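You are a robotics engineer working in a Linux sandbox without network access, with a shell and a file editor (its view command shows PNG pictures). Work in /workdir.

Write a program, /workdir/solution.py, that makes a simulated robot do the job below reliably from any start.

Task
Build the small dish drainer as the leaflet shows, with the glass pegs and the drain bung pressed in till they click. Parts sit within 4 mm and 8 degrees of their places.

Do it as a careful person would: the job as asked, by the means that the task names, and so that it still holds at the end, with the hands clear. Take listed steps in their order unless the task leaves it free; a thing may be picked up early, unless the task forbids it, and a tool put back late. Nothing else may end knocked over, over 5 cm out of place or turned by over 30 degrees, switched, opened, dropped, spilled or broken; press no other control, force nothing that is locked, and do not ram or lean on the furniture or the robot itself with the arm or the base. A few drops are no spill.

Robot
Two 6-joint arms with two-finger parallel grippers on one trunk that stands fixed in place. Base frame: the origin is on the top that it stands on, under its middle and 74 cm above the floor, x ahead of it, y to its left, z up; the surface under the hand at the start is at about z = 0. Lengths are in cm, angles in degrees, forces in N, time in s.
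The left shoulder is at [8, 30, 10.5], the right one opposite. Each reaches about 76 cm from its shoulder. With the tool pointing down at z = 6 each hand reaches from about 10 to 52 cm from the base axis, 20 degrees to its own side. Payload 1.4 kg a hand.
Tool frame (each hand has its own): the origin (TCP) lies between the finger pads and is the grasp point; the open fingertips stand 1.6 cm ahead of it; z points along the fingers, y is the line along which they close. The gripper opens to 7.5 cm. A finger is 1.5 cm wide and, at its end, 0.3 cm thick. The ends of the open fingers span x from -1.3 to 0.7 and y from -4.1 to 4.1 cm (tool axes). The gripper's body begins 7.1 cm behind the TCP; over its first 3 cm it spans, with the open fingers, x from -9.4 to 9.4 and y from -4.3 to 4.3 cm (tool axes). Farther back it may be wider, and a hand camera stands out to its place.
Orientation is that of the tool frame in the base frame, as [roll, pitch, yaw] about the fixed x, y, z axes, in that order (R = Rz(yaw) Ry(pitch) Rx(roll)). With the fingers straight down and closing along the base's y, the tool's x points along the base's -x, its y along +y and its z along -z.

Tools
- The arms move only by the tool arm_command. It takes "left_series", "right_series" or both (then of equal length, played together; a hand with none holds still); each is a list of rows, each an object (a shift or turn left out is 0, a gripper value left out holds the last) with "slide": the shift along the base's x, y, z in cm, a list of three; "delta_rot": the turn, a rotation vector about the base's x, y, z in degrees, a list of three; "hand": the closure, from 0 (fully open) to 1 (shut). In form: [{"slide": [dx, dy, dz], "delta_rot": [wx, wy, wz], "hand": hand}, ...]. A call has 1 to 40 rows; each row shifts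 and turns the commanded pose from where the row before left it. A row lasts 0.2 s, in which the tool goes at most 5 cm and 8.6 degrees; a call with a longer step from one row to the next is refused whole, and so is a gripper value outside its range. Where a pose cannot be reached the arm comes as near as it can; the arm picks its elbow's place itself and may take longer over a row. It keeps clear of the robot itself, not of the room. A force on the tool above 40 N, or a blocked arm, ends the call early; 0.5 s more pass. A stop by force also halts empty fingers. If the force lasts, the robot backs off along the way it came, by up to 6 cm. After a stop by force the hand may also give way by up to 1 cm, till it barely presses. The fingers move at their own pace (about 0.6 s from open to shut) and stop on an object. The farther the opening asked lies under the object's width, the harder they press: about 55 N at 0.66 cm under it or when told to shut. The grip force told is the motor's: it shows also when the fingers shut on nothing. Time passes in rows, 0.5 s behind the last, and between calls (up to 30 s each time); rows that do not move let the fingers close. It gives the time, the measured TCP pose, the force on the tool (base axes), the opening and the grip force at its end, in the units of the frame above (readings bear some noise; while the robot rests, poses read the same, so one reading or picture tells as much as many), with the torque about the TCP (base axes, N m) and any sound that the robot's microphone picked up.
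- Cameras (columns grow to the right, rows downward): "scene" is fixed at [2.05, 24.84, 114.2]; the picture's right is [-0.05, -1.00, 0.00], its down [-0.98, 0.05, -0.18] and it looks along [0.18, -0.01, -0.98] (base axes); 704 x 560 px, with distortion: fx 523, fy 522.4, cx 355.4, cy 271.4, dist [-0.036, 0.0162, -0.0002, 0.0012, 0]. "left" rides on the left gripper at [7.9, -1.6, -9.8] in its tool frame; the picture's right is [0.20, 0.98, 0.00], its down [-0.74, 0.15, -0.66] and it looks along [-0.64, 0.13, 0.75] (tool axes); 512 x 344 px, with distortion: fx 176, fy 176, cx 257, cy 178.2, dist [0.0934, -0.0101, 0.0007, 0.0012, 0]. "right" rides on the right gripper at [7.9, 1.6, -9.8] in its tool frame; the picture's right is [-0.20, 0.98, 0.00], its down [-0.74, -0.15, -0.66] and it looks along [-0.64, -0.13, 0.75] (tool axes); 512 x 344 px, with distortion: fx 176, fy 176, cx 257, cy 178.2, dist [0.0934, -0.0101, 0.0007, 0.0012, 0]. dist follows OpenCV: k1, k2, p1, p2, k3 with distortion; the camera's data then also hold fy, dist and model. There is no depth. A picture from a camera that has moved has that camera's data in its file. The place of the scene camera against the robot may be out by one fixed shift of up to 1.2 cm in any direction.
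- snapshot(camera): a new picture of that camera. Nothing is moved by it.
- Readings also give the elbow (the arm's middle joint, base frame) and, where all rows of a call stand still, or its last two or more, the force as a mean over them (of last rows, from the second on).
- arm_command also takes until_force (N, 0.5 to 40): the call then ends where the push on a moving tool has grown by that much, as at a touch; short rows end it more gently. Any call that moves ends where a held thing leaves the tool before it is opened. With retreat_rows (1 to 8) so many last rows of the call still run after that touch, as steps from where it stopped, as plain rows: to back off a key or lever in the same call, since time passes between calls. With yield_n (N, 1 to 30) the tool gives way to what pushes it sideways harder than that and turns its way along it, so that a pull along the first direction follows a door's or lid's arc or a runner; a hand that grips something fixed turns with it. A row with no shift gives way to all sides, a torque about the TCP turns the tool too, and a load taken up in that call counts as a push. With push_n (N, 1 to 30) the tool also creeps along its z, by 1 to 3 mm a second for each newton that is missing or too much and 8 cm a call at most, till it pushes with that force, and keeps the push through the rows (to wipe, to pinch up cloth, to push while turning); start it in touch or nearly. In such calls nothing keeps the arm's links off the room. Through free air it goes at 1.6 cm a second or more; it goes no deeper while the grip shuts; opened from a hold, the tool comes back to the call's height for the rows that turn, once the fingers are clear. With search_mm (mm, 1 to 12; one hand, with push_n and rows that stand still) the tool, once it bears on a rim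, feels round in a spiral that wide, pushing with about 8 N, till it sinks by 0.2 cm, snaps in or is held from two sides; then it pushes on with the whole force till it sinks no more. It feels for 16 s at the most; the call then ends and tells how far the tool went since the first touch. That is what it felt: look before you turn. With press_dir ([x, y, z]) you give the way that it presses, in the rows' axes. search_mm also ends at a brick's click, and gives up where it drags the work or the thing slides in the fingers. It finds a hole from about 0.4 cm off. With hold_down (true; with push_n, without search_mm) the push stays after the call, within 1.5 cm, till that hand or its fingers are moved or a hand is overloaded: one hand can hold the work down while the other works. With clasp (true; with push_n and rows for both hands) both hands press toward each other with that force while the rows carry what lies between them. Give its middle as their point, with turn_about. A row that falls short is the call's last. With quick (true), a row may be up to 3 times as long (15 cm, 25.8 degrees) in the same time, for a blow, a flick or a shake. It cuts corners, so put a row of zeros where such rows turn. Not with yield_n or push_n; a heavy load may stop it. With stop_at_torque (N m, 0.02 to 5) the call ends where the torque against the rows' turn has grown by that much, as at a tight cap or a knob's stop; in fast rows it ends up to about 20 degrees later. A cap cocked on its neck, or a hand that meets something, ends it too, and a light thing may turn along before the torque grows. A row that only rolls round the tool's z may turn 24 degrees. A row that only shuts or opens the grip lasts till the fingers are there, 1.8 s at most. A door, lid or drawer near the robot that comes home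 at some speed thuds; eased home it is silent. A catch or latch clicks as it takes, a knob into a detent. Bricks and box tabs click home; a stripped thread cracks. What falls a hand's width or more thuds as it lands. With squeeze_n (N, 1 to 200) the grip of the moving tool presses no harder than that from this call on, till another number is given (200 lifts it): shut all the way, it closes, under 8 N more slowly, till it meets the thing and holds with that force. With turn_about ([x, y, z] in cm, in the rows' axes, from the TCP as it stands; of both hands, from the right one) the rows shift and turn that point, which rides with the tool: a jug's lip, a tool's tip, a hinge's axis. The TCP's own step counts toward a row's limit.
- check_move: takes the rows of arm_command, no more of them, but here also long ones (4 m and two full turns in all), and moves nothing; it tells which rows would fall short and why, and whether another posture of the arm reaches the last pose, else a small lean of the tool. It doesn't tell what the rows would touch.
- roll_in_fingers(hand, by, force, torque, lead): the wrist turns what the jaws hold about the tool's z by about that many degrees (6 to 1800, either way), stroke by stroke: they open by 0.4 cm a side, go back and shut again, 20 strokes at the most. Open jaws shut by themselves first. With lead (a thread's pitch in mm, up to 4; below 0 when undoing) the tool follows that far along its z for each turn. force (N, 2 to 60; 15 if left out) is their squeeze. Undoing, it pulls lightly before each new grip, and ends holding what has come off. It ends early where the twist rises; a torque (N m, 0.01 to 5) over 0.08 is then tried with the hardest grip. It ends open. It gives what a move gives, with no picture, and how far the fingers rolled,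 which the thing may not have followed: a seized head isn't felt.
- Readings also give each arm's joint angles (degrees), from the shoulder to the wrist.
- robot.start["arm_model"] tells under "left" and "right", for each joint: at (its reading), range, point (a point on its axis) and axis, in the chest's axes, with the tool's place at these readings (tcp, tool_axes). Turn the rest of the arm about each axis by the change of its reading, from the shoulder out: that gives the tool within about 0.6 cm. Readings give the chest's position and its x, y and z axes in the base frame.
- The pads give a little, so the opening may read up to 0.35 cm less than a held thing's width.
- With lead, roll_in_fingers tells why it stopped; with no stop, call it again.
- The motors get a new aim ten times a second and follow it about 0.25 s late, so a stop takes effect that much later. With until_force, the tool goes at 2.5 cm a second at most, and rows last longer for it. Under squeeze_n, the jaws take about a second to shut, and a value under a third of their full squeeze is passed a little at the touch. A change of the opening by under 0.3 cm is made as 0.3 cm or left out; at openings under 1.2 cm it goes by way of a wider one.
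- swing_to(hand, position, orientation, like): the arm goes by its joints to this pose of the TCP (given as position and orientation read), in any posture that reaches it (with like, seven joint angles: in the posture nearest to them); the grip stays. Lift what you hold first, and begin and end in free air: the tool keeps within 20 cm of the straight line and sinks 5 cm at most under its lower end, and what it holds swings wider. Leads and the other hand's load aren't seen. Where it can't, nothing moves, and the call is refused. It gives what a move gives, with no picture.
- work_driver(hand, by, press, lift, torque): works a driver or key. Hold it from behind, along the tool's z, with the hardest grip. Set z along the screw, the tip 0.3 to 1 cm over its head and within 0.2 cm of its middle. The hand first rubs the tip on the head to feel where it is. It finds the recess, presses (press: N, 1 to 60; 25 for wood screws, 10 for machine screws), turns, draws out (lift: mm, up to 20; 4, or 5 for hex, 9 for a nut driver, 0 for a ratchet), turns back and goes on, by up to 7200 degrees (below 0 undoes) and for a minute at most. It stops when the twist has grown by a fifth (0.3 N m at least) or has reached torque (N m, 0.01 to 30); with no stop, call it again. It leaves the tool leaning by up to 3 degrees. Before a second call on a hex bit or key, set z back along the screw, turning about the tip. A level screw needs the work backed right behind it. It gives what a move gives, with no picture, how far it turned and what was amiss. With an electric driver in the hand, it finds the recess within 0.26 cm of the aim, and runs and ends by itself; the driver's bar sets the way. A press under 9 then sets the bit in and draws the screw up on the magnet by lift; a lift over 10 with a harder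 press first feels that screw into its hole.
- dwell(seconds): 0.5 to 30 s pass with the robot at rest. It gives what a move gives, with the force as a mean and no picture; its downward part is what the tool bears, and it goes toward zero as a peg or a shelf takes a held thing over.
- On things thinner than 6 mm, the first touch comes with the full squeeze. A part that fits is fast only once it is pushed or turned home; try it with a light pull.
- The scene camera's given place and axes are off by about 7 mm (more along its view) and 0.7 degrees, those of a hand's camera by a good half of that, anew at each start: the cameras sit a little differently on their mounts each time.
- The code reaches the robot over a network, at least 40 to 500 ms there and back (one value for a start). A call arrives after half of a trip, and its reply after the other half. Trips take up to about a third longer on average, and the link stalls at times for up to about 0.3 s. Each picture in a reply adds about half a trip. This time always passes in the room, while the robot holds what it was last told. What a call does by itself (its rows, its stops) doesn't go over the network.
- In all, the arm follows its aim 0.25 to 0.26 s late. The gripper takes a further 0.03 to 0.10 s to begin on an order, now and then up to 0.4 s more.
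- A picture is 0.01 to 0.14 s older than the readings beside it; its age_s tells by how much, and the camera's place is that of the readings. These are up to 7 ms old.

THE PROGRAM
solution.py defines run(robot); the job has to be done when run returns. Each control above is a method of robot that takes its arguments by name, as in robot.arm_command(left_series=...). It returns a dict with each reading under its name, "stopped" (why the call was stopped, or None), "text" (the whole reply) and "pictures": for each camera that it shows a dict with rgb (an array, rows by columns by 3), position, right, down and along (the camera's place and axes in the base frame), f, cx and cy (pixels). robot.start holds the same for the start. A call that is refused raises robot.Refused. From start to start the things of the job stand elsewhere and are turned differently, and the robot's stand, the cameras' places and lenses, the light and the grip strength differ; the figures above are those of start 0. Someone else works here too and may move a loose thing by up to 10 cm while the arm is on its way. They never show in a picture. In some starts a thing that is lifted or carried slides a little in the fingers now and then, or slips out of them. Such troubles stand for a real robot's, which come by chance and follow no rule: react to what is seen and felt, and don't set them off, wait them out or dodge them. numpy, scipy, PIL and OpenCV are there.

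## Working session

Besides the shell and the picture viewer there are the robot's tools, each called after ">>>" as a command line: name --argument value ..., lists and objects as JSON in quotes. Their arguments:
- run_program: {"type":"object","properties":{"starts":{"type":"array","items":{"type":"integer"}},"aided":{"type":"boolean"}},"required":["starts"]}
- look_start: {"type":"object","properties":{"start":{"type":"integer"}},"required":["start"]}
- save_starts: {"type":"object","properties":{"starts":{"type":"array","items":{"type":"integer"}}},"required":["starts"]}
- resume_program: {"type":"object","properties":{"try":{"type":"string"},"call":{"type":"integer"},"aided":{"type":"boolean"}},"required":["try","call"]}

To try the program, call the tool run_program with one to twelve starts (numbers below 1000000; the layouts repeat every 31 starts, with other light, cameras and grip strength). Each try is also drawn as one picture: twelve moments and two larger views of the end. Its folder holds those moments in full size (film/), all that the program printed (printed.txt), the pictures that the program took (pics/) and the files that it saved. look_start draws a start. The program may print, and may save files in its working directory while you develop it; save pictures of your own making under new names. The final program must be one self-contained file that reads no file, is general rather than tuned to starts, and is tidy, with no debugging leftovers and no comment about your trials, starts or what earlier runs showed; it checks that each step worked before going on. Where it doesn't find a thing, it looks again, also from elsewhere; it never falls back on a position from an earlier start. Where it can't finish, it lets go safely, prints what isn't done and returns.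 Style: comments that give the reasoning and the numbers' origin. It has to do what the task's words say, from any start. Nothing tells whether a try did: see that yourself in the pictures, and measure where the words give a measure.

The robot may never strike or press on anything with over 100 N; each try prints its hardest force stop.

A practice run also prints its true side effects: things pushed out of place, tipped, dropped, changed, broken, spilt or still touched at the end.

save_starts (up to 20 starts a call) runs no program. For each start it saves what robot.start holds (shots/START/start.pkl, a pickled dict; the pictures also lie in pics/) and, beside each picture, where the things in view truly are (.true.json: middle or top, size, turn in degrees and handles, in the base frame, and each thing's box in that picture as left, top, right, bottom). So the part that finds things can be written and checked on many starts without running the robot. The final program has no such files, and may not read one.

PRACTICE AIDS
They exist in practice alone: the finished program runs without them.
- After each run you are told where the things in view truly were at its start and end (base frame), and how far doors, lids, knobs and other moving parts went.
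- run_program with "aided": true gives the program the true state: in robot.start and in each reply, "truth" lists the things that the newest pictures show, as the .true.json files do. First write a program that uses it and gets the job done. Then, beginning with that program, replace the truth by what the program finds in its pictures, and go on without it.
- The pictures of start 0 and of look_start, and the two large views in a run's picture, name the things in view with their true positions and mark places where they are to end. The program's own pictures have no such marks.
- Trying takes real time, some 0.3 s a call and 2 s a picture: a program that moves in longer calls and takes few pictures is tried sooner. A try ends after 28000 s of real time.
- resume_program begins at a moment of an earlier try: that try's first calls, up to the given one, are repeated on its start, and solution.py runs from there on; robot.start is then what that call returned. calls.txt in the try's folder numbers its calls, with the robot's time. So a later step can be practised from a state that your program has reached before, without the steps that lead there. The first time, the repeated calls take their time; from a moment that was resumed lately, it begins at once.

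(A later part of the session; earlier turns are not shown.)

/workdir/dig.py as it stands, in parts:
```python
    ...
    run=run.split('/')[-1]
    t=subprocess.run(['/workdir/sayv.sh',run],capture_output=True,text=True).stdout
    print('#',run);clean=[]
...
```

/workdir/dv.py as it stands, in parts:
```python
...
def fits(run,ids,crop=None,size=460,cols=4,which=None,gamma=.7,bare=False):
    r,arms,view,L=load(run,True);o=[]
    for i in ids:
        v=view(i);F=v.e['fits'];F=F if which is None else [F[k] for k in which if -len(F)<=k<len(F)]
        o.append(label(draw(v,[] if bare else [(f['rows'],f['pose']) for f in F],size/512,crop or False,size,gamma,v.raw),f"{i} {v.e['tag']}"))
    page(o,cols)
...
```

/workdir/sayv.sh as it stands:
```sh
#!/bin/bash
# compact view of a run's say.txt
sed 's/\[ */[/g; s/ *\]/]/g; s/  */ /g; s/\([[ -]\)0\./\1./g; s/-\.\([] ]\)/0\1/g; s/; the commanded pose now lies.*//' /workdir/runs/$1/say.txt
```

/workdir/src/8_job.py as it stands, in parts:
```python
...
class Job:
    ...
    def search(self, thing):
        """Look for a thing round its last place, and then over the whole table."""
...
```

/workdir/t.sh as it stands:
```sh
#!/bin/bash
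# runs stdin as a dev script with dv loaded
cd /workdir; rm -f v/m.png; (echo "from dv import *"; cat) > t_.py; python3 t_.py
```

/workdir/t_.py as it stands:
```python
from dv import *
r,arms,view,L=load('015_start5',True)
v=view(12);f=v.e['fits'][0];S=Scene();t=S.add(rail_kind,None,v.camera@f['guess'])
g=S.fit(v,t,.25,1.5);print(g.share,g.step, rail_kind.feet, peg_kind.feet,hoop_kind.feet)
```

View /workdir/runs/016_start7/film.png

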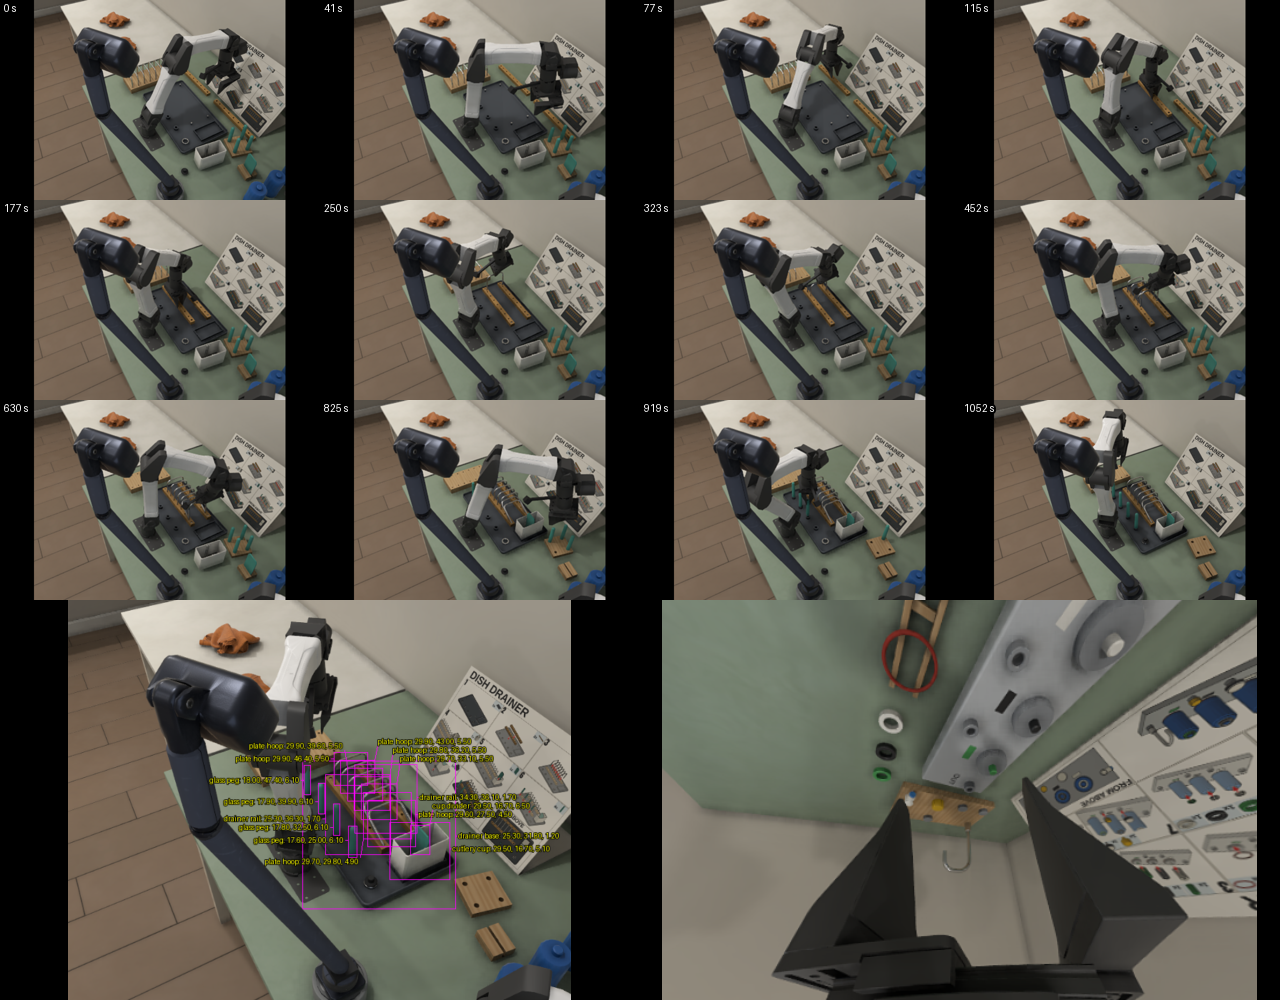

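```bash
cd /workdir && cat > downs.py <<'E'
#!/usr/bin/env python3
import sys,re,subprocess,glob
kind=sys.argv[1]
for run in sum((sorted(glob.glob('/workdir/runs/'+a+('*' if '_' not in a else ''))) for a in sys.argv[2:]),[]):
    run=run.split('/')[-1]
    t=subprocess.run(['/workdir/sayv.sh',run],capture_output=True,text=True).stdout
    for blk in t.split('== ')[1:]:
        if not blk.startswith(kind): continue
        out=[]
        for m in re.finditer(r'L0(\.\d+) >[^\n]*\n DOWN \[([^\]]*)\]|first touch: \[([^\]]*)\]|SLID|placed (\S+)|TROUBLE',blk):
            if m.group(2): out.append('(%s)%s'%(m.group(1),' '.join(m.group(2).split()[:3])))
            elif m.group(3): out.append('~'+m.group(3).replace(', ',' '))
            elif m.group(4): out.append('P'+m.group(4))
            else: out.append(m.group(0)[0])
        v=re.search(r' v(\d+) ',blk)
        print(run.split('start')[1],'v'+(v.group(1) if v else ''),' | '.join(out))
E
chmod +x downs.py; ./downs.py rail 016; ./downs.py hoop 016
```

```text
0 v11 (.09).11 .05 -.06 | P.96
0 v19 (.02)0 -.11 1.48 | (.04)-.09 .07 -.01 | P.98
1 v11 (.05)-.11 .09 -.03 | P.98
1 v19 (.12).04 -.12 1.36 | (.11). -.17 1.45 | ~.18 -.24 -1.5 | P.95
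12 v11 (.06)-.07 -.08 .01 | P1.00
12 v19 (.03).09 -.09 1.5 | (.11).09 -.01 1.51 | ~.06 .07 -.95 | (.08)-.02 -.01 1.52 | (.09).03 -.03 1.49 | ~.3 -.13 -1.47 | P.95
16 v11 (.10).04 .17 -.07 | P.89
16 v19 (.09)-.2 -.14 -.03 | P.91
2 v11 (.12).01 .01 -.01 | P.99
2 v19 (.04)-.08 -.03 .77 | P.98
26 v11 (.09).1 .01 1.46 | (.04).04 .14 1.47 | ~.24 -.11 -1.5 | P1.00
26 v21 (.08).11 .12 1.51 | (.08).1 .02 1.47 | ~.01 .0 -.05 | P.99
3 v11 (.05).03 -.03 -.07 | P.98
3 v19 (.07).1 -.05 1.45 | (.05).15 -.02 1.46 | ~.03 .19 -.82 | (.12)-.12 .08 -.04 | P.97
30 v11 (.10).02 .01 -.12 | P.97
30 v19 (.09).1 -.12 1.55 | (.05).1 -.09 1.53 | ~.19 .23 -1.49 | S | (.06).13 -.07 1.5 | (.09)0 -.11 1.52 | ~-.04 .21 -.96 | (.12)-.08 .07 .01 | P.96
4 v11 (.01)-.02 .05 1.8 | S | S | (.07)-.25 -.03 -.28 | T
4 v22 T
4 v25 T
4 v28 T
6 v11 (.09).01 .1 -.09 | P.98
6 v19 (.08).11 .05 .03 | P.98
7 v11 (.11)-.16 .03 1.54 | (.06)0 -.05 .01 | P.98
7 v21 (.11).08 -.14 1.47 | (.06)-.11 -.09 1.5 | ~.16 .04 -1.48 | P1.00
8 v11 (.10).03 .03 .01 | P.96
8 v19 (.04).03 -.07 1.49 | (.10).01 -.13 1.5 | ~.12 .08 -1.44 | P.98
0 v29 (.06).11 -.06 -.12 | P.76
0 v39 S | (.06).08 .18 .01 | P.76
0 v47 (.03).01 -.09 -.13 | P.82
0 v55 (.06).09 .15 1.67 | (.06).35 .45 1.68 | ~.33 -.55 -.35 | (.08)-.04 .13 .41 | (.03).21 .16 .43 | P.38
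0 v69 (.06).1 -.07 .03 | P.83
0 v77 (.07)-.17 .18 1.58 | (.05)-.15 -.03 1.57 | ~.11 .04 -1.82 | P.88
0 v87 (.11).01 .24 1.71 | (.07).07 -.04 -.08 | P.90
1 v29 (.08)-.12 .09 -.19 | P.90
1 v37 (.07)-.04 .03 -.22 | P.91
1 v45 (.08).01 -.25 1.57 | (.03)-.01 -.02 -.23 | P.77
1 v55 (.08).05 .06 -.07 | P.81
1 v63 (.06)-.03 .03 -.16 | P.85
1 v71 (.08).07 -.14 -.11 | P.88
1 v79 (.07).15 -.04 -.1 | P.79
12 v33 (.03)-.12 -.08 1.56 | (.04)-.12 .04 1.58 | ~.15 .02 -1.83 | P.76
12 v43 (.06).44 .73 1.58 | S | (.07).28 .07 -.17 | P.72
12 v53 (.05).08 0 -.28 | P.86
12 v61 (.03).02 .02 .02 | P.74
12 v69 (.07).06 -.05 -.18 | P.77
12 v77 (.03).07 -.02 -.13 | P.73
12 v85 (.08)-.05 .05 -.1 | P.69
16 v27 (.07).11 -.34 1.58 | S | (.04).15 -.32 1.28 | ~.04 .08 -.1 | S | (.03).19 -.22 1.36 | (.10)-.03 .03 -.1 | P.90
16 v41 S | (.06)-.02 -.15 -.15 | P.89
16 v49 (.04).05 .06 -.1 | P.89
16 v57 (.06).11 -.2 1.61 | S | (.02).08 .06 . | P.80
16 v67 (.04)-.07 -.14 1.71 | (.06).35 -.47 1.66 | ~-.01 -.35 -.15 | S | (.04)-.09 -.24 -.11 | P.88
16 v79 (.06).03 -.04 -.09 | P.86
16 v87 (.08)-.06 .05 -.06 | P.80
2 v27 (.06).05 -.02 -.17 | P.75
2 v35 (.07).23 .16 1.54 | S | (.21).11 .42 1.46 | ~.66 .72 -.62 | S | (.04).48 .33 1.39 | S | (.05).51 .36 1.56 | ~.24 -.36 -.09 | (.05).03 .67 1.54 | S | (.05)-.19 .01 -.21 | P.34
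2 v53 (.05). -.01 -.16 | P.83
2 v61 (.05).02 .08 -.15 | P.82
2 v69 (.06).07 .07 -.15 | P.79
2 v77 (.24).02 .34 1.59 | S | (.02)-.23 .26 1.22 | ~.03 -.58 -.16 | S | (.05).78 .57 1.02 | S | (.06).15 -.08 -.18 | P.49
2 v91 (.03)-.02 .07 -.17 | P.81
26 v31 (.07).25 -.29 1.33 | (.04).16 -.38 1.35 | ~.21 .31 -.31 | (.06)-.49 -.72 1.06 | P.41
26 v45 (.04)-.11 -.32 2.11 | (.02).04 -.52 1.46 | ~.05 -.3 -.11 | S | (.08).28 -.56 1.51 | S | (.08).06 -.17 1.43 | ~-.04 -.47 -.22 | S | (.06).22 -.76 .94 | S | (.06).42 -1.1 1.18 | ~-.12 -.78 -.84 | P.33
26 v63 (.05).1 .11 -.22 | P.76
26 v71 (.03)0 .03 -.17 | P.84
26 v79 (.04)-.07 .02 -.14 | P.93
26 v87 (.07).11 .11 -.14 | P.87
26 v95 (.04)-.11 -.13 1.69 | (.02).19 -.36 1.77 | ~-.01 .05 -.12 | P.89
3 v31 (.01)-.34 -.2 1.27 | (.06)-.52 -.41 1.42 | ~.32 .91 -.53 | T
3 v42 T
3 v T
3 v54 T
30 v35 (.08)-.03 -.04 -.08 | P.21
30 v43 (.05)-.06 -.06 1.56 | (.04).06 -.08 -.09 | P.83
30 v53 (.04).1 .1 1.51 | (.02)-.08 .09 1.67 | ~.22 .33 -1.82 | P.89
30 v63 S | (.05)-.08 -.09 0 | P.86
30 v71 (.08)-.13 .24 1.61 | (.05).23 .85 1.56 | ~.23 -.5 -.18 | S | (.04).31 .01 -.01 | P.92
30 v83 (.05)-.1 .1 1.57 | (.08)-.18 .38 1.64 | ~-.03 -.33 -.13 | (.04)-.16 .34 1.56 | S | (.08)-.15 .49 1.58 | ~-1.32 -.43 -6.26 | P.52
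30 v97 (.03)-.08 .11 1.62 | (.04)-.15 .25 1.61 | ~.03 .03 -.1 | (.06). .09 -.1 | P.84
6 v27 (.06)-.05 -.1 .12 | P.80
6 v35 S | (.03)-.2 -.22 .08 | P.83
6 v43 (.03).08 -.04 1.55 | (.07)-.1 .17 -.01 | P.89
6 v53 (.07).1 -.13 -.13 | P.86
6 v61 S | (.05).1 -.16 1.89 | (.03).05 -.25 .14 | P.84
6 v71 (.06)-.05 .02 -.11 | P.86
6 v79 (.08)-.01 -.53 1.82 | S | (.07).05 -.05 -.13 | P.85
7 v31 (.02).03 .26 1.48 | (.06)-.03 .22 1.42 | ~.0 .07 -.11 | P.72
7 v41 (.03).04 -.03 -.13 | P.84
7 v49 (.05).13 .05 -.07 | P.81
7 v57 (.07).06 -.08 -.19 | P.82
7 v65 (.08).01 .09 -.16 | P.77
7 v73 (.08)-.13 .68 1.58 | S | (.06)-.33 .84 1.63 | ~.07 -.41 .0 | (.03).3 1.17 1.24 | (.08)-.08 .86 .79 | P.37
7 v87 (.07)-.27 .67 1.61 | S | (.04)-.39 .77 1.48 | ~.28 .2 -.79 | P.32
8 v29 (.07).05 -.01 -.05 | P.73
8 v37 (.07).04 -.05 -.11 | P.86
8 v45 (.05)-.08 .13 1.61 | (.07).1 -.07 -.13 | P.76
8 v55 (.06).03 .03 -.15 | P.79
8 v63 S | (.04)-.06 .13 .14 | P.82
8 v71 (.05).1 .12 1.62 | (.04)-.05 -.03 -.17 | P.75
8 v81 (.03)-.03 -.03 -.14 | P.81
```

```bash
cd /workdir && for k in cup divider peg bung; do echo $k; ./downs.py $k 016; done
```

```text
cup
0 v97 (.06)-.01 . 1.2 | (.08)-.02 .1 1.2 | ~-.02 .18 -1.17 | P.86
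1 v87 (.08)-.01 .07 -.02 | P.89
12 v93 (.03)-.01 .17 1.22 | (.05).02 .06 .08 | P.88
16 v95 T
16 v99 T
16 v103 T
16 v105 T
2 v99 (.08).05 .13 -.07 | P.89
26 v105 (.04)-.07 -.07 .02 | P.97
30 v109 (.07)-.01 -.02 1.25 | (.09).02 .04 .02 | P.92
6 v89 (.05)-.03 .11 -.04 | P.95
7 v97 (.06).01 .05 -.01 | P.93
8 v89 T
8 v92 (.03)-.12 -.07 1.14 | (.03)-.14 -.05 1.18 | ~.02 -.24 -1.09 | P.91
divider
0 v107 (.05).05 .07 8.14 | (.08)-.15 .12 7.56 | ~.13 -.03 .01 | P.84
1 v95 (.07)-.02 .04 7.58 | (.07). -.11 7.57 | ~.38 -.09 -7.58 | P.93
12 v103 (.01).06 .08 7.56 | (.06).06 .04 7.51 | ~.02 -.03 .01 | (.05).04 -.15 7.5 | (.04).07 .07 7.53 | ~.06 -.04 .02 | (.07).06 .06 7.47 | (.07).01 .04 7.52 | ~.02 -.03 .0 | T
12 v120 (.05).04 -.09 7.46 | (.04).05 .04 7.51 | ~.03 -.06 .01 | (.10).04 .01 7.54 | (.08)0 .14 7.48 | ~.01 -.05 .0 | (.05)-.04 .04 7.47 | (.09)-.05 -.06 -.04 | P.89
2 v107 (.09).06 -.09 . | P.84
26 v117 (.02).17 0 7.53 | (.08).08 -.18 8.01 | P.95
30 v119 (.05)-.06 0 7.61 | (.07)-.02 .04 .08 | P.89
6 v97 (.05)-.14 -.11 .04 | P.87
7 v105 (.09).02 -.09 .07 | P.91
8 v102 (.07).1 0 .42 | (.07).05 -.01 .42 | (.03).03 .02 .42 | (.07). .01 .39 | (.09)-.1 .1 .42 | (.07)-.11 .1 .4 | T
8 v119 (.08)-.11 .03 .44 | (.01)-.06 .11 .38 | (.02).09 .01 .36 | (.07).02 -.02 .35 | (.09)-.06 -.04 8. | (.06)-.01 -.07 .44 | T
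8 v132 (.06)-.1 .01 .39 | (.08)-.02 .04 .36 | (.03).07 .09 .33 | (.02).12 .05 .36 | (.07)-.19 .04 7.89 | (.09)-.01 .04 .34 | T
8 v145 (.07).07 .06 .4 | (.06)-.14 -.02 7.94 | ~-.02 -.03 .0 | (.04)-.14 .02 8.03 | (.02)-.02 -.05 8. | ~.01 -.03 .0 | (.10).06 -.04 8.48 | (.07)-.16 -.01 7.98 | ~-.02 -.02 .0 | T
peg
0 v117 (.03).07 -.02 .16 | P.91
0 v125 (.09)-.03 . .16 | P.90
0 v133 (.09).03 .01 .24 | P.91
0 v141 (.12).01 -.07 .06 | P.90
1 v105 (.08)-.05 .08 .16 | P.88
1 v113 (.08)-.06 .1 .18 | P.90
1 v121 (.08).02 .01 .21 | P.88
1 v129 (.06).1 -.08 .1 | P.88
12 v134 (.09)-.02 . .07 | P.90
12 v142 (.09)-.13 .12 .12 | P.92
12 v152 S | (.15).07 .16 1.01 | (.04).01 .07 1.04 | ~-.01 .02 .0 | (.01).08 .09 1.05 | (.05).07 .03 .97 | ~.0 .02 .0 | (.03).11 .12 1.01 | (.15).09 .04 1.03 | ~.0 .0 .0 | T
12 v169 S | (.14)-.13 -.02 -.03 | P.90
12 v173 (.07).04 -.05 .06 | P.92
2 v115 (.13).05 .07 .07 | P.87
2 v123 (.11)-.05 0 .11 | P.91
2 v131 (.14)-.06 . .11 | P.90
2 v139 (.15)0 0 .12 | P.88
26 v127 (.13)-.01 0 .08 | S | (.06).09 .04 .22 | (.13).2 .05 1.2 | S | (.06).2 .02 1.31 | ~.02 -1.11 -1.33 | T
26 v142 (.14).85 .48 1.02 | T
26 v147 (.09).93 .32 .96 | S | (.03).38 .12 .16 | T
26 v154 T
30 v129 (.15)-.02 .05 .12 | P.88
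30 v137 (.09)0 .04 .17 | P.90
30 v145 (.08)-.04 -.04 .15 | P.88
30 v153 (.00)-.05 .14 .2 | P.91
6 v105 (.09)-.13 .08 .13 | P.88
6 v113 (.09)-.07 .09 .17 | P.90
6 v121 (.06).04 .08 .06 | P.88
6 v129 (.16)-.06 .02 .08 | P.88
7 v113 (.10)-.03 .01 .12 | P.91
7 v121 (.10)-.1 -.03 .05 | P.86
7 v129 (.10).09 -.03 1.46 | (.03)-.07 . .23 | P.90
7 v139 (.08).01 -.03 .12 | P.87
bung
0 v149 T
0 v152 (.04)-.05 -.17 .12 | P.98
1 v137 (.03)-.01 .1 .21 | P1.00
12 v181 (.11).01 -.03 .46 | P1.00
2 v147 (.10)-.06 .01 .18 | P1.00
30 v161 T
30 v164 T
30 v166 (.11).05 . .35 | P.93
6 v137 (.07).1 0 .25 | P.96
7 v147 (.09)-.22 . .19 | P1.00
```

```bash
cd /workdir && ./sayv.sh 016_start4 | head -c 4200; echo; echo ------; ./sayv.sh 016_start30 | awk '/== hoop 0 112/,/== hoop 0 137/'
```

```text
cal left [.98 .99 .99 .99 .97 1. 1. 1. 1. .93 .98] [.67 -.19 -.25 2.49 -2.35 4.76] [. . -.38 .07 -.12 1.65 -2.09 4.36]
rail (array([47.88, 48.12]), 90); rail (array([48.42, 18.36]), 86); hoop stand (array([24.54, 61.53]), 170); cup (array([24.4, 3.8]), 86); peg stand (array([38.15, .47]), 74); divider stand (array([26.95, -7.72]), 92); bung (array([9.99, -1.44]), 0); 
== rail 0 22
 v11 rail 1.00 196 [.02 -.24 .15 -.04 -.05 .01] v12 rail 1.00 133 [.07 -.18 .23 -.06 -.34 -.21] L0.10
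 v13 rail .99 103 [.05 -.19 .17 -.11 -.45 -.37] shut 2.16 [-.01 -.02 .36 .14 .15 .06] axis [0 .01 -1.] x [-.01 -1. -.01] [-28.48 51.78 52.4 73.65 92.89 57.08]
 held .96 103 [. -.01 -.01 -.03 -.06 -.01] slid .97 [.03 -.03 -.04 -1.07 -.26 -.09]2.16 [-4.4 -2.1 -1.9]
 v15 base .91 199 [-.05 .17 .07 .17 -.01 .01] held .90 103 [0 .01 .01 0 -.05 .07] slid .91 [-.02 0 .04 -.27 .04 .11]
 v16 base .96 138 [.06 .13 .04 .09 .02 -.07] held .98 103 [0 .01 .01 0 -.05 .09] slid .99 [-.02 . .03 -.18 .05 .13] off [.09 .21 4.1 -.4 -.18 .94]
 L0.31 >40 t106 l p [40.27 35.01 5.23] z [0 -.01 -1.] F [-1.8 .5 1.] op .0 stopped in row 8 (left hand): the held thing left the tool 
 L0.30 v17 base .98 128 [.01 .05 .04 0 .13 .07] held .05 42 [.01 .02 .01 .01 .01 -.05] slid .64 [.08 -.41 -1.41 -3.75 -1.48 -.55] off [-.16 .07 2.01 .11 .42 -.57]
 L0.35 L0.25 L0.30 L0.01 >46 t119 l p [40.38 35.13 5.05] z [0 . -1.] F [-2.1 .2 1.5] op .0 {'until_force': 6} stopped in row 3 (left hand): the force on the tool changed by as much as was asked 
 DOWN [-.02 .05 1.8 -.08 .09 -.03]
 AGAIN
 v18 base .96 135 [-.11 -.01 .09 .04 .16 .15] held .05 42 [.01 . . . 0 .02] slid 1.00 [-.16 -.17 -1.99 -2.15 -2.24 -1.75] SLID off [-.07 -.44 .82 -2.27 -2.2 -1.62]
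 L0.44 L0.18 v19 base .95 152 [.04 .02 .05 .08 -.1 .] held .17 105 [.05 -.09 0 -.16 -.07 -.04] slid .93 [-.21 -.19 -1.64 -.93 -2.42 -2.15] SLID off [-.11 -.42 .77 -1.15 -2.77 -2.04]
 L0.20 L0.07 >54 t138 l p [40.28 35.76 6.58] z [-.05 -.09 -.99] F [-1.9 .1 -.6] op .0 {'until_force': 6} 
 DOWN [-.25 -.03 -.28 .3 .29 .22]
 >55 t139 l p [40.38 35.78 6.53] z [-.05 -.09 -.99] F [-2.3 -.9 -1.2] op 3.41 
 v20 base .56 315 [.16 .12 .21 -.1 -.03 -.64]
TROUBLE the base is not at its place
== rail 1 59
 SEARCH base
 v22 base .67 356 [-.14 .07 .05 -.13 .12 .13] v23 base .53 266 [.04 .12 .03 -.28 .08 -.2]
TROUBLE the base is not at its place
== rail 2 68
 SEARCH base
 v25 base .67 351 [-.18 .14 .08 -.05 .14 .27] v26 base .53 265 [.06 .2 .18 -.04 -.05 -.12]
TROUBLE the base is not at its place
== rail 3 77
 SEARCH base
 v28 base .65 351 [-.07 .11 .07 -.11 .03 .11] v29 base .53 266 [.07 .18 .13 .11 -.05 -.1]
TROUBLE the base is not at its place

------
== hoop 0 112
 v35 hoop stand .86 595 [-.24 .47 -.1 .88 .4 .26] v36 hoop stand .86 530 [-.08 .33 -.01 1.04 .33 -.09] L0.33 L0.07
 v37 hoop stand .85 435 [-.11 .4 -.01 .91 .21 .05] shut .48 [-.3 -.03 -.05 .15 0 -.14] axis [-.09 .34 -.93] x [.22 -.91 -.36] [-50.73 31.61 69.62 67.65 107.13 50.73]
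 >123 t300 l p [32.66 64.95 13.13] z [-.08 .36 -.93] F [-.6 .1 .1] op .0 stopped in row 9 (left hand): the held thing left the tool 
 held .54 71 [.02 .07 . .44 -.03 0] slid .70 [-.27 .35 .02 2.44 2.01 1.94]0.0 [-.6 .1 .1]
 v39 base .99 408 [-.06 .01 -.01 .02 .02 -.02] site .99 333 [0 -.01 . 0 0 -.04] held .31 72 [-.07 .02 -.03 .08 .21 .01] slid .51 [-.65 .61 .75 3.32 3.47 .]
 v40 base .99 398 [-.11 .05 -.01 .01 .09 .17] site .99 344 [.01 . -.01 0 -.01 -.01] held .20 71 [.04 .01 .02 .02 -.15 -.03] slid .29 [-.1 .19 -.34 1.31 .71 -.04] off [-.07 -.33 3.72 -.55 .09 -1.37]
 L0.19 L0.10 v41 base 1.00 380 [-.16 .01 .01 .11 .04 .17] site 1.00 330 [. . -.01 0 0 -.01] held .25 72 [-.08 .02 -.03 .13 .23 .05] slid .29 [.51 .15 -.12 1.08 -4.53 .82] off [-.18 -.06 2.36 .28 .85 .57]
 L0.12 L0.08 >134 t325 l p [33.34 46.61 10.09] z [.35 -.01 -.94] F [2.5 1.1 .5] op .0 {'until_force': 6} 
 DOWN [-.03 -.04 -.08 .01 -.09 -.09]
 >135 t326 l p [33.37 46.64 10.08] z [.35 -.01 -.94] F [1.4 .5 .9] op 2.21 
 v42 base .99 366 [-.08 .04 .01 .05 .02 .07] placed .21 82 [-.07 .02 -.08 2.56 -.06 -.24]
== hoop 0 137
```

```bash
cd /workdir && ./sayv.sh 016_start8 | awk '/== cup 1/,/== divider 1/' | cut -c1-260 | head -48
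```

```text
== cup 1 279
 SEARCH cup
 v92 cup .92 161 [-.17 -.05 0 -.08 .13 -.11] v93 cup .91 161 [-.14 -.13 . -.05 .18 .16] L0.16 L0.10
 v94 cup .67 134 [-.18 -.04 -.05 .17 -.05 .13] shut 5.55 [-.08 . -.05 .12 -.03 .08] axis [-.17 -.03 -.98] x [.97 .14 -.18] [77.67 -5.6 123.14 62.75 78.76 -95.1]
 held .65 135 [0 0 -.02 -.05 -.01 .1] slid .66 [-.01 0 -.02 -.06 . .18]5.55 [.9 .1 -1.8]
 v96 base .99 232 [.07 .03 -.03 .26 .19 .31] held .53 135 [-.01 0 0 .01 -.1 .2] slid .60 [-.01 -.02 .11 .25 -.38 .37]
 v97 base .98 189 [-.05 .17 .02 .13 -.02 .01] held .66 134 [-.01 -.01 -.02 -.1 -.09 .3] slid .64 [-.03 -.01 -.02 -.13 -.09 .51] off [.13 -.15 3.14 -.31 -.15 1.28]
 L0.10 v98 base .96 171 [.09 .11 -.03 .13 0 -.26] held .64 135 [-.02 -.01 -.02 -.08 -.02 .38] slid .64 [-.04 -.01 -.02 -.1 -.01 .65] off [-.11 .09 1.79 -.07 -.29 -.49]
 L0.03 >302 t701 l p [29.69 16.56 8.08] z [.18 . -.98] F [-2.2 1.5 -.4] op 5.55 {'until_force': 6} stopped in row 4 (left hand): the force on the tool changed by as much as was asked 
 DOWN [-.12 -.07 1.14 .04 .35 .11]
 AGAIN
 v99 base .98 175 [-.05 .06 . .23 -.07 .22] held .69 135 [-.02 -.02 . -.18 -.05 .41] slid .68 [-.04 -.02 -.01 -.24 -.04 .66] off [.08 .21 2.32 .3 .11 .]
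 L0.33 L0.09 v100 base .99 171 [.04 .06 -.05 .27 .01 -.22] held .64 135 [-.02 -.03 . -.18 -.04 .36] slid .64 [-.05 -.02 -.01 -.23 -.01 .79] off [-.08 0 1.8 -.04 -.43 .06]
 L0.11 L0.03 >310 t717 l p [29.71 16.64 8.08] z [.18 . -.98] F [1.5 -.6 3.5] op 5.55 {'until_force': 6} stopped in row 4 (left hand): the force on the tool changed by as much as was asked 
 DOWN [-.14 -.05 1.18 -.1 .21 .14]
 >311 t726 l p [29.67 16.3 6.99] z [.18 .01 -.98] F [.9 -.5 3.4] op 5.55 {'push_n': 8, 'press_dir': [0, 0, -1], 'search_mm': 4} stopped in row 8 (left hand): it sank and bears again, or is held from two sides ['the left tool went since the first touch: [.02, -
 >312 t728 l p [29.7 16.32 7.] z [.18 .01 -.98] F [-.4 .5 .4] op 7.35 
 v101 base .97 261 [.03 .05 . .17 -.01 -.11] placed .91 148 [.04 -.11 . -.06 .04 .59]
== divider 0 314
 v102 divider stand .99 101 [-.11 .11 .11 -.08 .17 -1.26] v103 divider stand .98 115 [-.06 -.02 .15 -.06 .28 .07] L0.21 L0.05
 v104 divider stand 1.00 89 [-.12 -.05 .25 .13 .22 -.05] shut .31 [-.11 .03 -.11 .1 .27 -.25] axis [-.03 -.18 -.98] x [.17 .97 -.18] [59.88 36.83 62.62 72.36 82.35 -40.62]
 held 1.00 48 [.04 .05 -.01 .25 -.08 -.11] slid .98 [.16 .07 -.12 .48 -1.25 -.08]0.31 [-2.2 4.3 -2.7]
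 v106 base .93 123 [-.01 .03 -.04 0 -.06 .24] site .97 120 [-.02 -.21 .01 . . .45] held .98 48 [-.03 .02 .01 0 .05 .06] slid 1.00 [-.19 0 .02 -.08 .08 -.3]
 v107 base .97 87 [.03 -.02 -.05 -.08 -.08 -.02] site .99 125 [-.02 -.19 0 .01 .01 .33] held .85 48 [-.01 .03 .01 .07 -.01 -.02] slid .88 [-.02 .02 -.03 .12 -.39 -.11] off [.1 -.09 10.28 -2.82 .76 -.02]
 L0.55 L0.02 v108 base .97 93 [.08 .02 -.03 .07 -.07 -.21] site .97 125 [-.02 -.16 .02 .01 .01 .31] held 1.00 48 [-.02 .03 .01 .08 .01 -.13] slid 1.00 [-.09 .02 .02 .06 -.15 -.48] off [.04 -.09 8.77 .34 .38 -.07]
 L0.14 L0.07 >336 t786 l p [29.67 16.87 9.98] z [.01 -.18 -.98] F [-2.5 .9 .] op .31 {'until_force': 6} stopped in row 35 (left hand): the force on the tool changed by as much as was asked 
 DOWN [.1 0 .42 -.25 -.18 .2]
 >337 t789 l p [29.65 16.93 9.94] z [.01 -.18 -.98] F [-1.2 -2.3 10.3] op .31 {'push_n': 10, 'press_dir': [0, 0, -1]} 
 >338 t791 l p [29.7 16.89 9.98] z [.01 -.18 -.98] F [-2.2 .6 1.4] op .31 {'push_n': 1, 'press_dir': [0, 0, -1]} 
 >339 t794 l p [29.66 16.88 9.91] z [.01 -.18 -.98] F [-1.7 -.4 12.1] op .31 {'push_n': 12, 'press_dir': [0, 0, -1]} 
 >340 t796 l p [29.73 16.85 9.97] z [.01 -.18 -.98] F [.4 -1.9 5.9] op .31 {'push_n': 1, 'press_dir': [0, 0, -1]} 
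 AGAIN
 v109 base .98 86 [-.02 -.01 .01 -.07 -.03 .] site .98 126 [0 .02 0 . .01 .1] held .88 48 [-.01 .06 0 .22 .06 0] slid .90 [-.19 .04 -.27 .14 1.45 -.08] off [-.16 -.31 9.35 -.82 .45 .6]
 L0.36 L0.01 v110 base .97 93 [.06 .02 -.03 .08 -.09 -.13] site .99 124 [. .05 .02 . .01 .09] held .94 48 [. .05 0 .09 -.01 -.18] slid .96 [-.04 .05 -.09 .16 -.27 -.52] off [.11 -.08 8.71 -.06 -.13 -.1]
 L0.07 >347 t819 l p [29.83 16.78 9.99] z [.01 -.18 -.98] F [-2.3 1.4 .2] op .31 {'until_force': 6} stopped in row 35 (left hand): the force on the tool changed by as much as was asked 
 DOWN [.05 -.01 .42 -.32 -.12 .24]
 >348 t822 l p [29.79 16.84 9.92] z [.01 -.18 -.98] F [-1. -.6 9.5] op .31 {'push_n': 10, 'press_dir': [0, 0, -1]} 
 >349 t824 l p [29.81 16.83 9.97] z [.01 -.18 -.98] F [-1.9 .8 2.] op .31 {'push_n': 1, 'press_dir': [0, 0, -1]} 
 >350 t827 l p [29.8 16.88 9.9] z [.01 -.18 -.98] F [.5 .4 12.] op .31 {'push_n': 12, 'press_dir': [0, 0, -1]} 
 >351 t829 l p [29.85 16.86 9.97] z [.01 -.18 -.98] F [-2.8 1.2 2.5] op .31 {'push_n': 1, 'press_dir': [0, 0, -1]} 
 AGAIN
 v111 base .95 84 [.03 .04 0 -.05 -.07 .05] site 1.00 126 [.02 .02 0 . .01 .09] held .85 48 [.01 .06 -.01 .21 . -.02] slid .90 [-.05 .06 -.3 .3 .63 .14] off [-.21 -.47 9.4 -.93 .39 .32]
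 L0.39 L0.06 v112 base .99 91 [.06 -.02 -.06 -.07 -.13 -.06] site .98 125 [.02 .04 .03 .01 .01 .06] held .94 48 [.01 .05 0 .13 -.01 -.19] slid .96 [-.05 .05 -.18 .15 -.01 -.47] off [.01 -.05 8.78 -.06 -.11 -.25]
 L0.14 L0.03 >359 t855 l p [29.81 16.74 9.97] z [. -.18 -.98] F [-.8 .4 4.2] op .31 {'until_force': 6} stopped in row 35 (left hand): the force on the tool changed by as much as was asked 
 DOWN [.03 .02 .42 -.23 -.08 .1]
 >360 t857 l p [29.86 16.8 9.93] z [. -.18 -.98] F [-1.6 . 9.5] op .31 {'push_n': 10, 'press_dir': [0, 0, -1]} 
 >361 t860 l p [29.9 16.79 9.98] z [. -.18 -.98] F [-3.1 1.2 2.7] op .31 {'push_n': 1, 'press_dir': [0, 0, -1]} 
 >362 t862 l p [29.86 16.8 9.92] z [.01 -.17 -.98] F [-.6 -1.2 14.] op .31 {'push_n': 12, 'press_dir': [0, 0, -1]} 
```

```bash
cd /workdir && ./t.sh <<'E'
fits('016_start8',[104,107,108,109],crop=(256,130,200),size=480,cols=4,bare=True)
import shutil;shutil.copy('v/m.png','v/a.png')
fits('016_start12',[105,108,109,110],crop=(256,130,200),size=480,cols=4,bare=True)
a=cv2.imread('v/a.png');b=cv2.imread('v/m.png');cv2.imwrite('v/m.png',np.vstack([a,b]))
E
```

```text
(no output)
```

View /workdir/v/m.png

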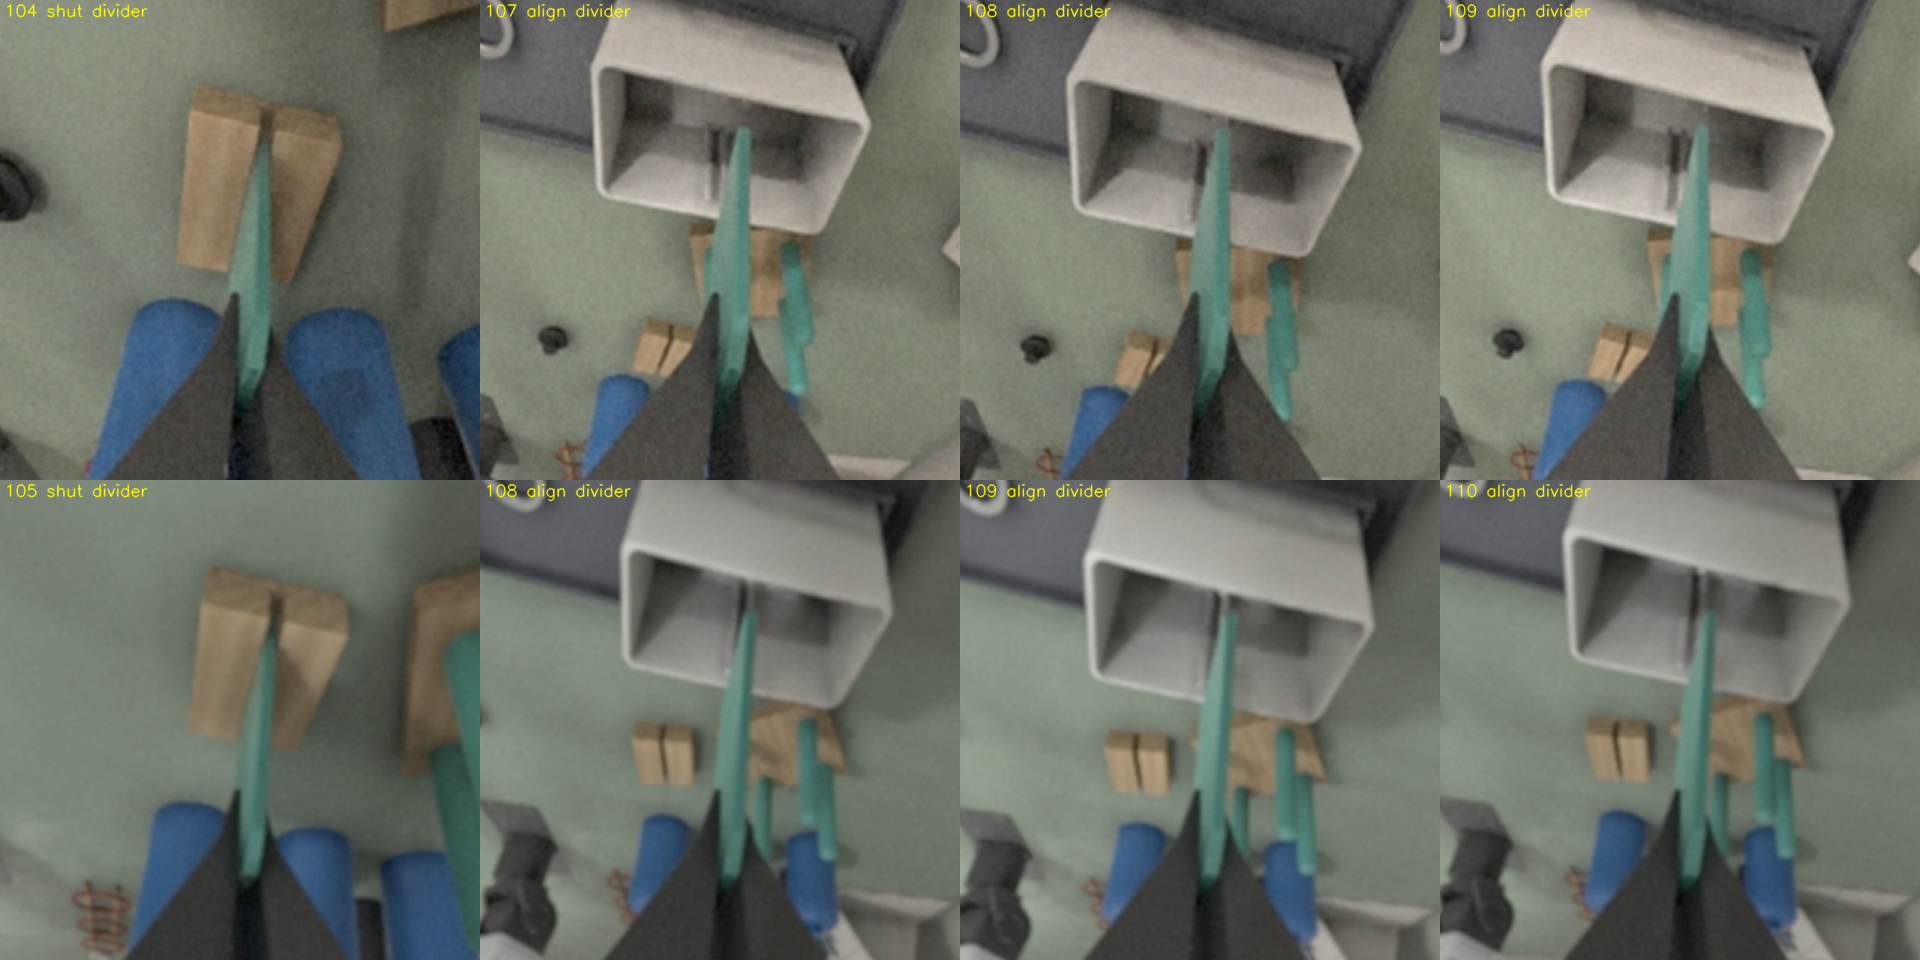

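```bash
cd /workdir && ./sayv.sh 016_start26 | awk '/== peg 0 426/,/== peg 1/' | cut -c1-250 | head -36; echo; ./sayv.sh 016_start12 | awk '/== peg 0 501/,/== peg 0 6/' | cut -c1-250 | grep -v '^ >' | head -14;  ./sayv.sh 016_start12 | awk '/== peg 1 571/,/== peg 0/' | cut -c1-250
```

```text
== peg 0 426
 v127 peg stand .91 221 [.37 -.08 .07 -.28 -.29 -.17] v128 peg stand .91 195 [.15 -.08 .01 -.27 -.1 .32] L0.14
 v129 peg stand .83 187 [. -.03 -.02 -.37 -.11 -.05] shut 1.29 [.06 .03 .12 -.08 .35 -.04] axis [.61 .22 -.76] x [-.71 -.27 -.65] [39.75 -21.03 133.73 26.03 103.4 14.42]
 held .79 66 [.04 -.01 0 -.02 -.06 -.03] slid .89 [.04 -.02 -.05 -.88 2.36 -.08]1.29 [.6 .1 -2.]
 v131 base .73 131 [-.55 .41 .14 .34 -.09 .35] held .87 67 [.08 -.04 0 -.04 -.18 -.08] slid .86 [.13 -.06 -.04 -1.18 1.98 -.34]
 v132 base .71 192 [.29 .19 .18 .51 .06 -.49] held .95 66 [.08 -.02 -.04 -.02 -.22 -.08] slid .95 [.13 -.01 -.06 -.31 .42 -.16] off [.13 .63 3.05 .16 .33 .89]
 L0.13 L0.13 v133 base .71 187 [-.01 .01 .35 .47 .11 -.27] held .95 66 [.06 -.02 -.02 -.02 -.13 -.06] slid .92 [.09 -.03 -.04 -.44 .71 -.18] off [-.13 -.35 1.54 -.32 .17 .3]
 L0.13 >446 t935 r p [21.01 27.76 10.65] z [.24 .61 -.76] F [1.2 4.8 3.1] op 1.29 {'until_force': 6} 
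 DOWN [-.01 0 .08 .19 -.12 .03]
 >447 t937 r p [21.28 28.18 9.45] z [.26 .64 -.72] F [-3.9 -13.8 24.] op 1.29 {'push_n': 28, 'press_dir': [0, 0, -1]} 
 >448 t939 r p [21.3 28.26 10.42] z [.26 .63 -.73] F [-1. 1.4 6.1] op 1.29 {'push_n': 1, 'press_dir': [0, 0, -1]} 
 >449 t942 r p [21.3 28.09 9.06] z [.27 .64 -.72] F [-5.3 -15.1 28.1] op 1.29 {'push_n': 30, 'press_dir': [0, 0, -1]} 
 >450 t944 r p [21.26 28.31 10.38] z [.26 .63 -.73] F [-.4 -1.6 6.2] op 1.29 {'push_n': 1, 'press_dir': [0, 0, -1]} 
 AGAIN
 v134 base .73 201 [.06 .31 .16 .36 .13 -.13] held .71 68 [. -.14 . -.33 .05 -.25] slid .91 [-.88 -.43 .07 -3.13 7.17 -.37] SLID off [-.49 -.08 2.53 -2.57 5.6 -.77]
 L1.39 L0.97 v135 base .70 178 [-.06 -.01 .32 .53 .23 .2] held .90 68 [-.11 -.06 -.01 -.17 .32 -.06] slid .91 [-.2 -.08 .01 -.38 1.19 -.01] off [.61 .52 2.06 1.47 -.55 -.29]
 L0.06 >457 t956 r p [20.95 27.57 10.7] z [.27 .71 -.65] F [1.1 2.8 1.] op 1.29 {'until_force': 6} 
 DOWN [.09 .04 .22 .39 -.45 -.18]
 >458 t958 r p [21.25 28.12 9.29] z [.3 .74 -.6] F [-4.9 -17. 23.5] op 1.29 {'push_n': 28, 'press_dir': [0, 0, -1]} 
 >459 t961 r p [21.27 28.2 10.36] z [.3 .73 -.61] F [-.1 -.5 1.9] op 1.29 {'push_n': 1, 'press_dir': [0, 0, -1]} 
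 >460 t963 r p [21.36 28.16 9.06] z [.3 .75 -.59] F [-6. -24.8 28.5] op 1.29 {'push_n': 30, 'press_dir': [0, 0, -1]} 
 >461 t965 r p [21.36 28.3 10.29] z [.3 .74 -.6] F [-.2 -2.3 3.2] op 1.29 {'push_n': 1, 'press_dir': [0, 0, -1]} 
 AGAIN
 v136 base .69 175 [-.01 .07 .33 .36 .17 -.1] held .76 68 [-.04 -.07 .04 -.13 .13 -.09] slid .89 [-1.43 -.4 .2 -2.53 9.26 .64] off [.63 .02 1.68 -.04 -2.06 -.57]
 L0.49 L0.04 v137 base .71 174 [-.09 -.03 .34 .55 .23 -.09] held .76 67 [-.04 -.06 .06 -.12 .12 -.08] slid .88 [-1.43 -.38 .18 -2.13 8.48 .72] off [-.04 -.16 1.93 .11 -.04 -.15]
 L0.20 L0.13 >469 t979 r p [20.86 27.67 11.63] z [.28 .71 -.65] F [.1 2.1 4.6] op 1.29 {'until_force': 6} stopped in row 8 (right hand): the force on the tool changed by as much as was asked 
 DOWN [.2 .05 1.2 .11 -.66 -.28]
 AGAIN
 v138 base .75 168 [-.05 .17 .19 .39 .19 -.03] held .73 67 [-.02 -.06 .05 -.11 .06 -.09] slid .86 [-1.62 -.45 .25 -2.85 10.43 .74] off [.6 .36 3.19 .56 -1.72 -.51]
 L0.62 L0.05 v139 base .64 174 [-.08 .01 .38 .5 .17 -.05] held .69 67 [-.02 -.04 .06 -.05 .06 -.02] slid .91 [-1.7 -.47 .28 -3.02 10.99 .76] SLID off [-1.71 -.51 1.96 -2.81 11.1 .68]
 L0.15 L0.19 L0.06 >478 t995 r p [20.9 27.63 11.61] z [.33 .8 -.49] F [-.1 -4.3 -.4] op 1.29 {'until_force': 6} stopped in row 6 (right hand): the force on the tool changed by as much as was asked 
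 DOWN [.2 .02 1.31 .06 -.49 .05]
 >479 t1005 r p [21.24 26.93 10.25] z [.34 .85 -.4] F [-.1 -.2 4.1] op 1.29 {'push_n': 8, 'press_dir': [0, 0, -1], 'search_mm': 4} stopped in row 8 (right hand): it sank and bears again, or is held from two sides ['the right tool went since the first
 >480 t1007 r p [21.73 28.5 9.63] z [.36 .89 -.27] F [-5.4 -17.1 17.] op 1.29 {'push_n': 28, 'press_dir': [0, 0, -1]} 
 >481 t1010 r p [21.78 28.36 10.02] z [.36 .89 -.29] F [.2 2.8 2.9] op 1.29 {'push_n': 1, 'press_dir': [0, 0, -1]} 
 >482 t1012 r p [21.94 29.27 9.18] z [.36 .91 -.19] F [-6. -17.2 19.] op 1.29 {'push_n': 30, 'press_dir': [0, 0, -1]} 

== peg 0 501
 v152 peg stand .91 186 [-.15 -.61 .29 -.62 .06 3.5] v153 peg stand .94 189 [-.04 -.31 .22 -.6 .15 .09] L0.22 L0.08 L0.07
 v154 peg stand .98 133 [.1 -.43 .35 -.85 -.3 .54] shut 1.32 [-.15 .03 -.49 -.22 -.66 -.16] axis [.13 -.12 -.98] x [-.72 .67 -.18] [43.89 39.18 58.4 74.44 87.09 1.18]
 held .91 56 [0 .01 -.03 .03 -.01 .] slid .95 [.05 -.08 -.32 1.92 .29 .01]1.32 [-3.2 2.9 -2.3]
 v156 base .93 401 [.31 -.14 -.27 -.38 -.34 .04] held .61 56 [.02 -.1 -.02 -.37 -.05 0] slid .82 [.1 -.38 -.48 .77 -.09 .03] SLID
 v157 base .97 363 [-.06 .06 -.07 .06 .12 -.23] held .84 55 [-.02 .12 .01 .41 .15 -.02] slid .93 [-.12 .35 .25 .42 .51 -.05] off [-.11 .78 3.22 1.57 .55 -.08]
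 L0.29 L0.07 v158 base .94 374 [-.06 .1 -.07 .12 .05 .16] held .89 55 [-.03 .14 -.04 .39 .14 -.02] slid .98 [-.16 .39 .26 .79 .77 -.06] off [.09 -.03 1.85 -.03 -.1 -.39]
 L0.15 >523 t1079 l p [19.66 28.43 11.12] z [.13 .13 -.98] F [-1.4 1.4 3.] op 1.32 {'until_force': 6} stopped in row 5 (left hand): the force on the tool changed by as much as was asked 
 DOWN [.07 .16 1.01 .12 -.1 -.32]
 AGAIN
 v159 base .97 370 [-.06 0 -.05 .03 .03 .07] held .85 55 [-.03 .1 .02 .36 .2 -.03] slid .93 [-.13 .29 .27 -.07 .49 -.07] off [-.33 -.42 2.8 -.61 .79 -.09]
 L0.36 L0.08 v160 base .97 373 [.02 .03 -.05 .08 .07 -.06] held .91 55 [-.02 .11 0 .34 .17 -.02] slid .91 [-.13 .31 .22 .04 .58 -.05] off [.13 .09 1.97 .19 -.29 .12]
 L0.39 L0.04 >531 t1092 l p [19.67 28.4 11.14] z [.14 .12 -.98] F [-.3 1. -1.4] op 1.32 {'until_force': 6} stopped in row 5 (left hand): the force on the tool changed by as much as was asked 
 DOWN [.01 .07 1.04 -.1 .26 -.2]
== peg 1 571
 v169 base .91 432 [.28 -.2 -.13 -.26 -.33 -.01] held .71 55 [-.03 .01 -.02 .04 .1 -.02] slid .78 [. -.06 -.2 .98 .37 .04]
 v170 base .96 361 [-.12 .11 -.05 .05 .12 -.22] held .80 55 [-.03 .14 -.01 .43 .13 -.01] slid .93 [-.16 .41 .28 .92 .76 -.08] off [-.46 .2 3.52 .52 .92 -1.05]
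 L0.31 L0.07 v171 base .96 376 [-.08 .06 -.03 .1 .04 .14] held .71 56 [-.02 .11 -.01 .34 .17 -.02] slid .93 [-.17 .41 .26 .95 .93 -.04] SLID off [-.04 .21 2.22 .46 .57 -.09]
 L0.14 >580 t1227 l p [20. 28.46 9.82] z [.14 .14 -.98] F [1. 1.3 3.2] op 1.32 {'until_force': 6} 
 DOWN [-.13 -.02 -.03 -.15 -.01 -.8]
 >581 t1229 l p [19.81 28.52 9.38] z [.14 .14 -.98] F [.9 .8 26.] op 1.32 {'push_n': 28, 'press_dir': [0, 0, -1]} ['heard: snap', 'heard=snap']
 >582 t1232 l p [20.09 28.57 9.71] z [.14 .15 -.98] F [-.5 1.8 3.9] op 1.32 {'push_n': 1, 'press_dir': [0, 0, -1]} 
 >583 t1232 l p [20.08 28.53 9.7] z [.14 .14 -.98] F [.3 .1 .6] op 3.21 
 v172 base .96 415 [-.03 -.03 -.03 -.02 .08 .02] placed .90 78 [-.06 .03 .08 .62 .29 .]
== peg 0 585
```

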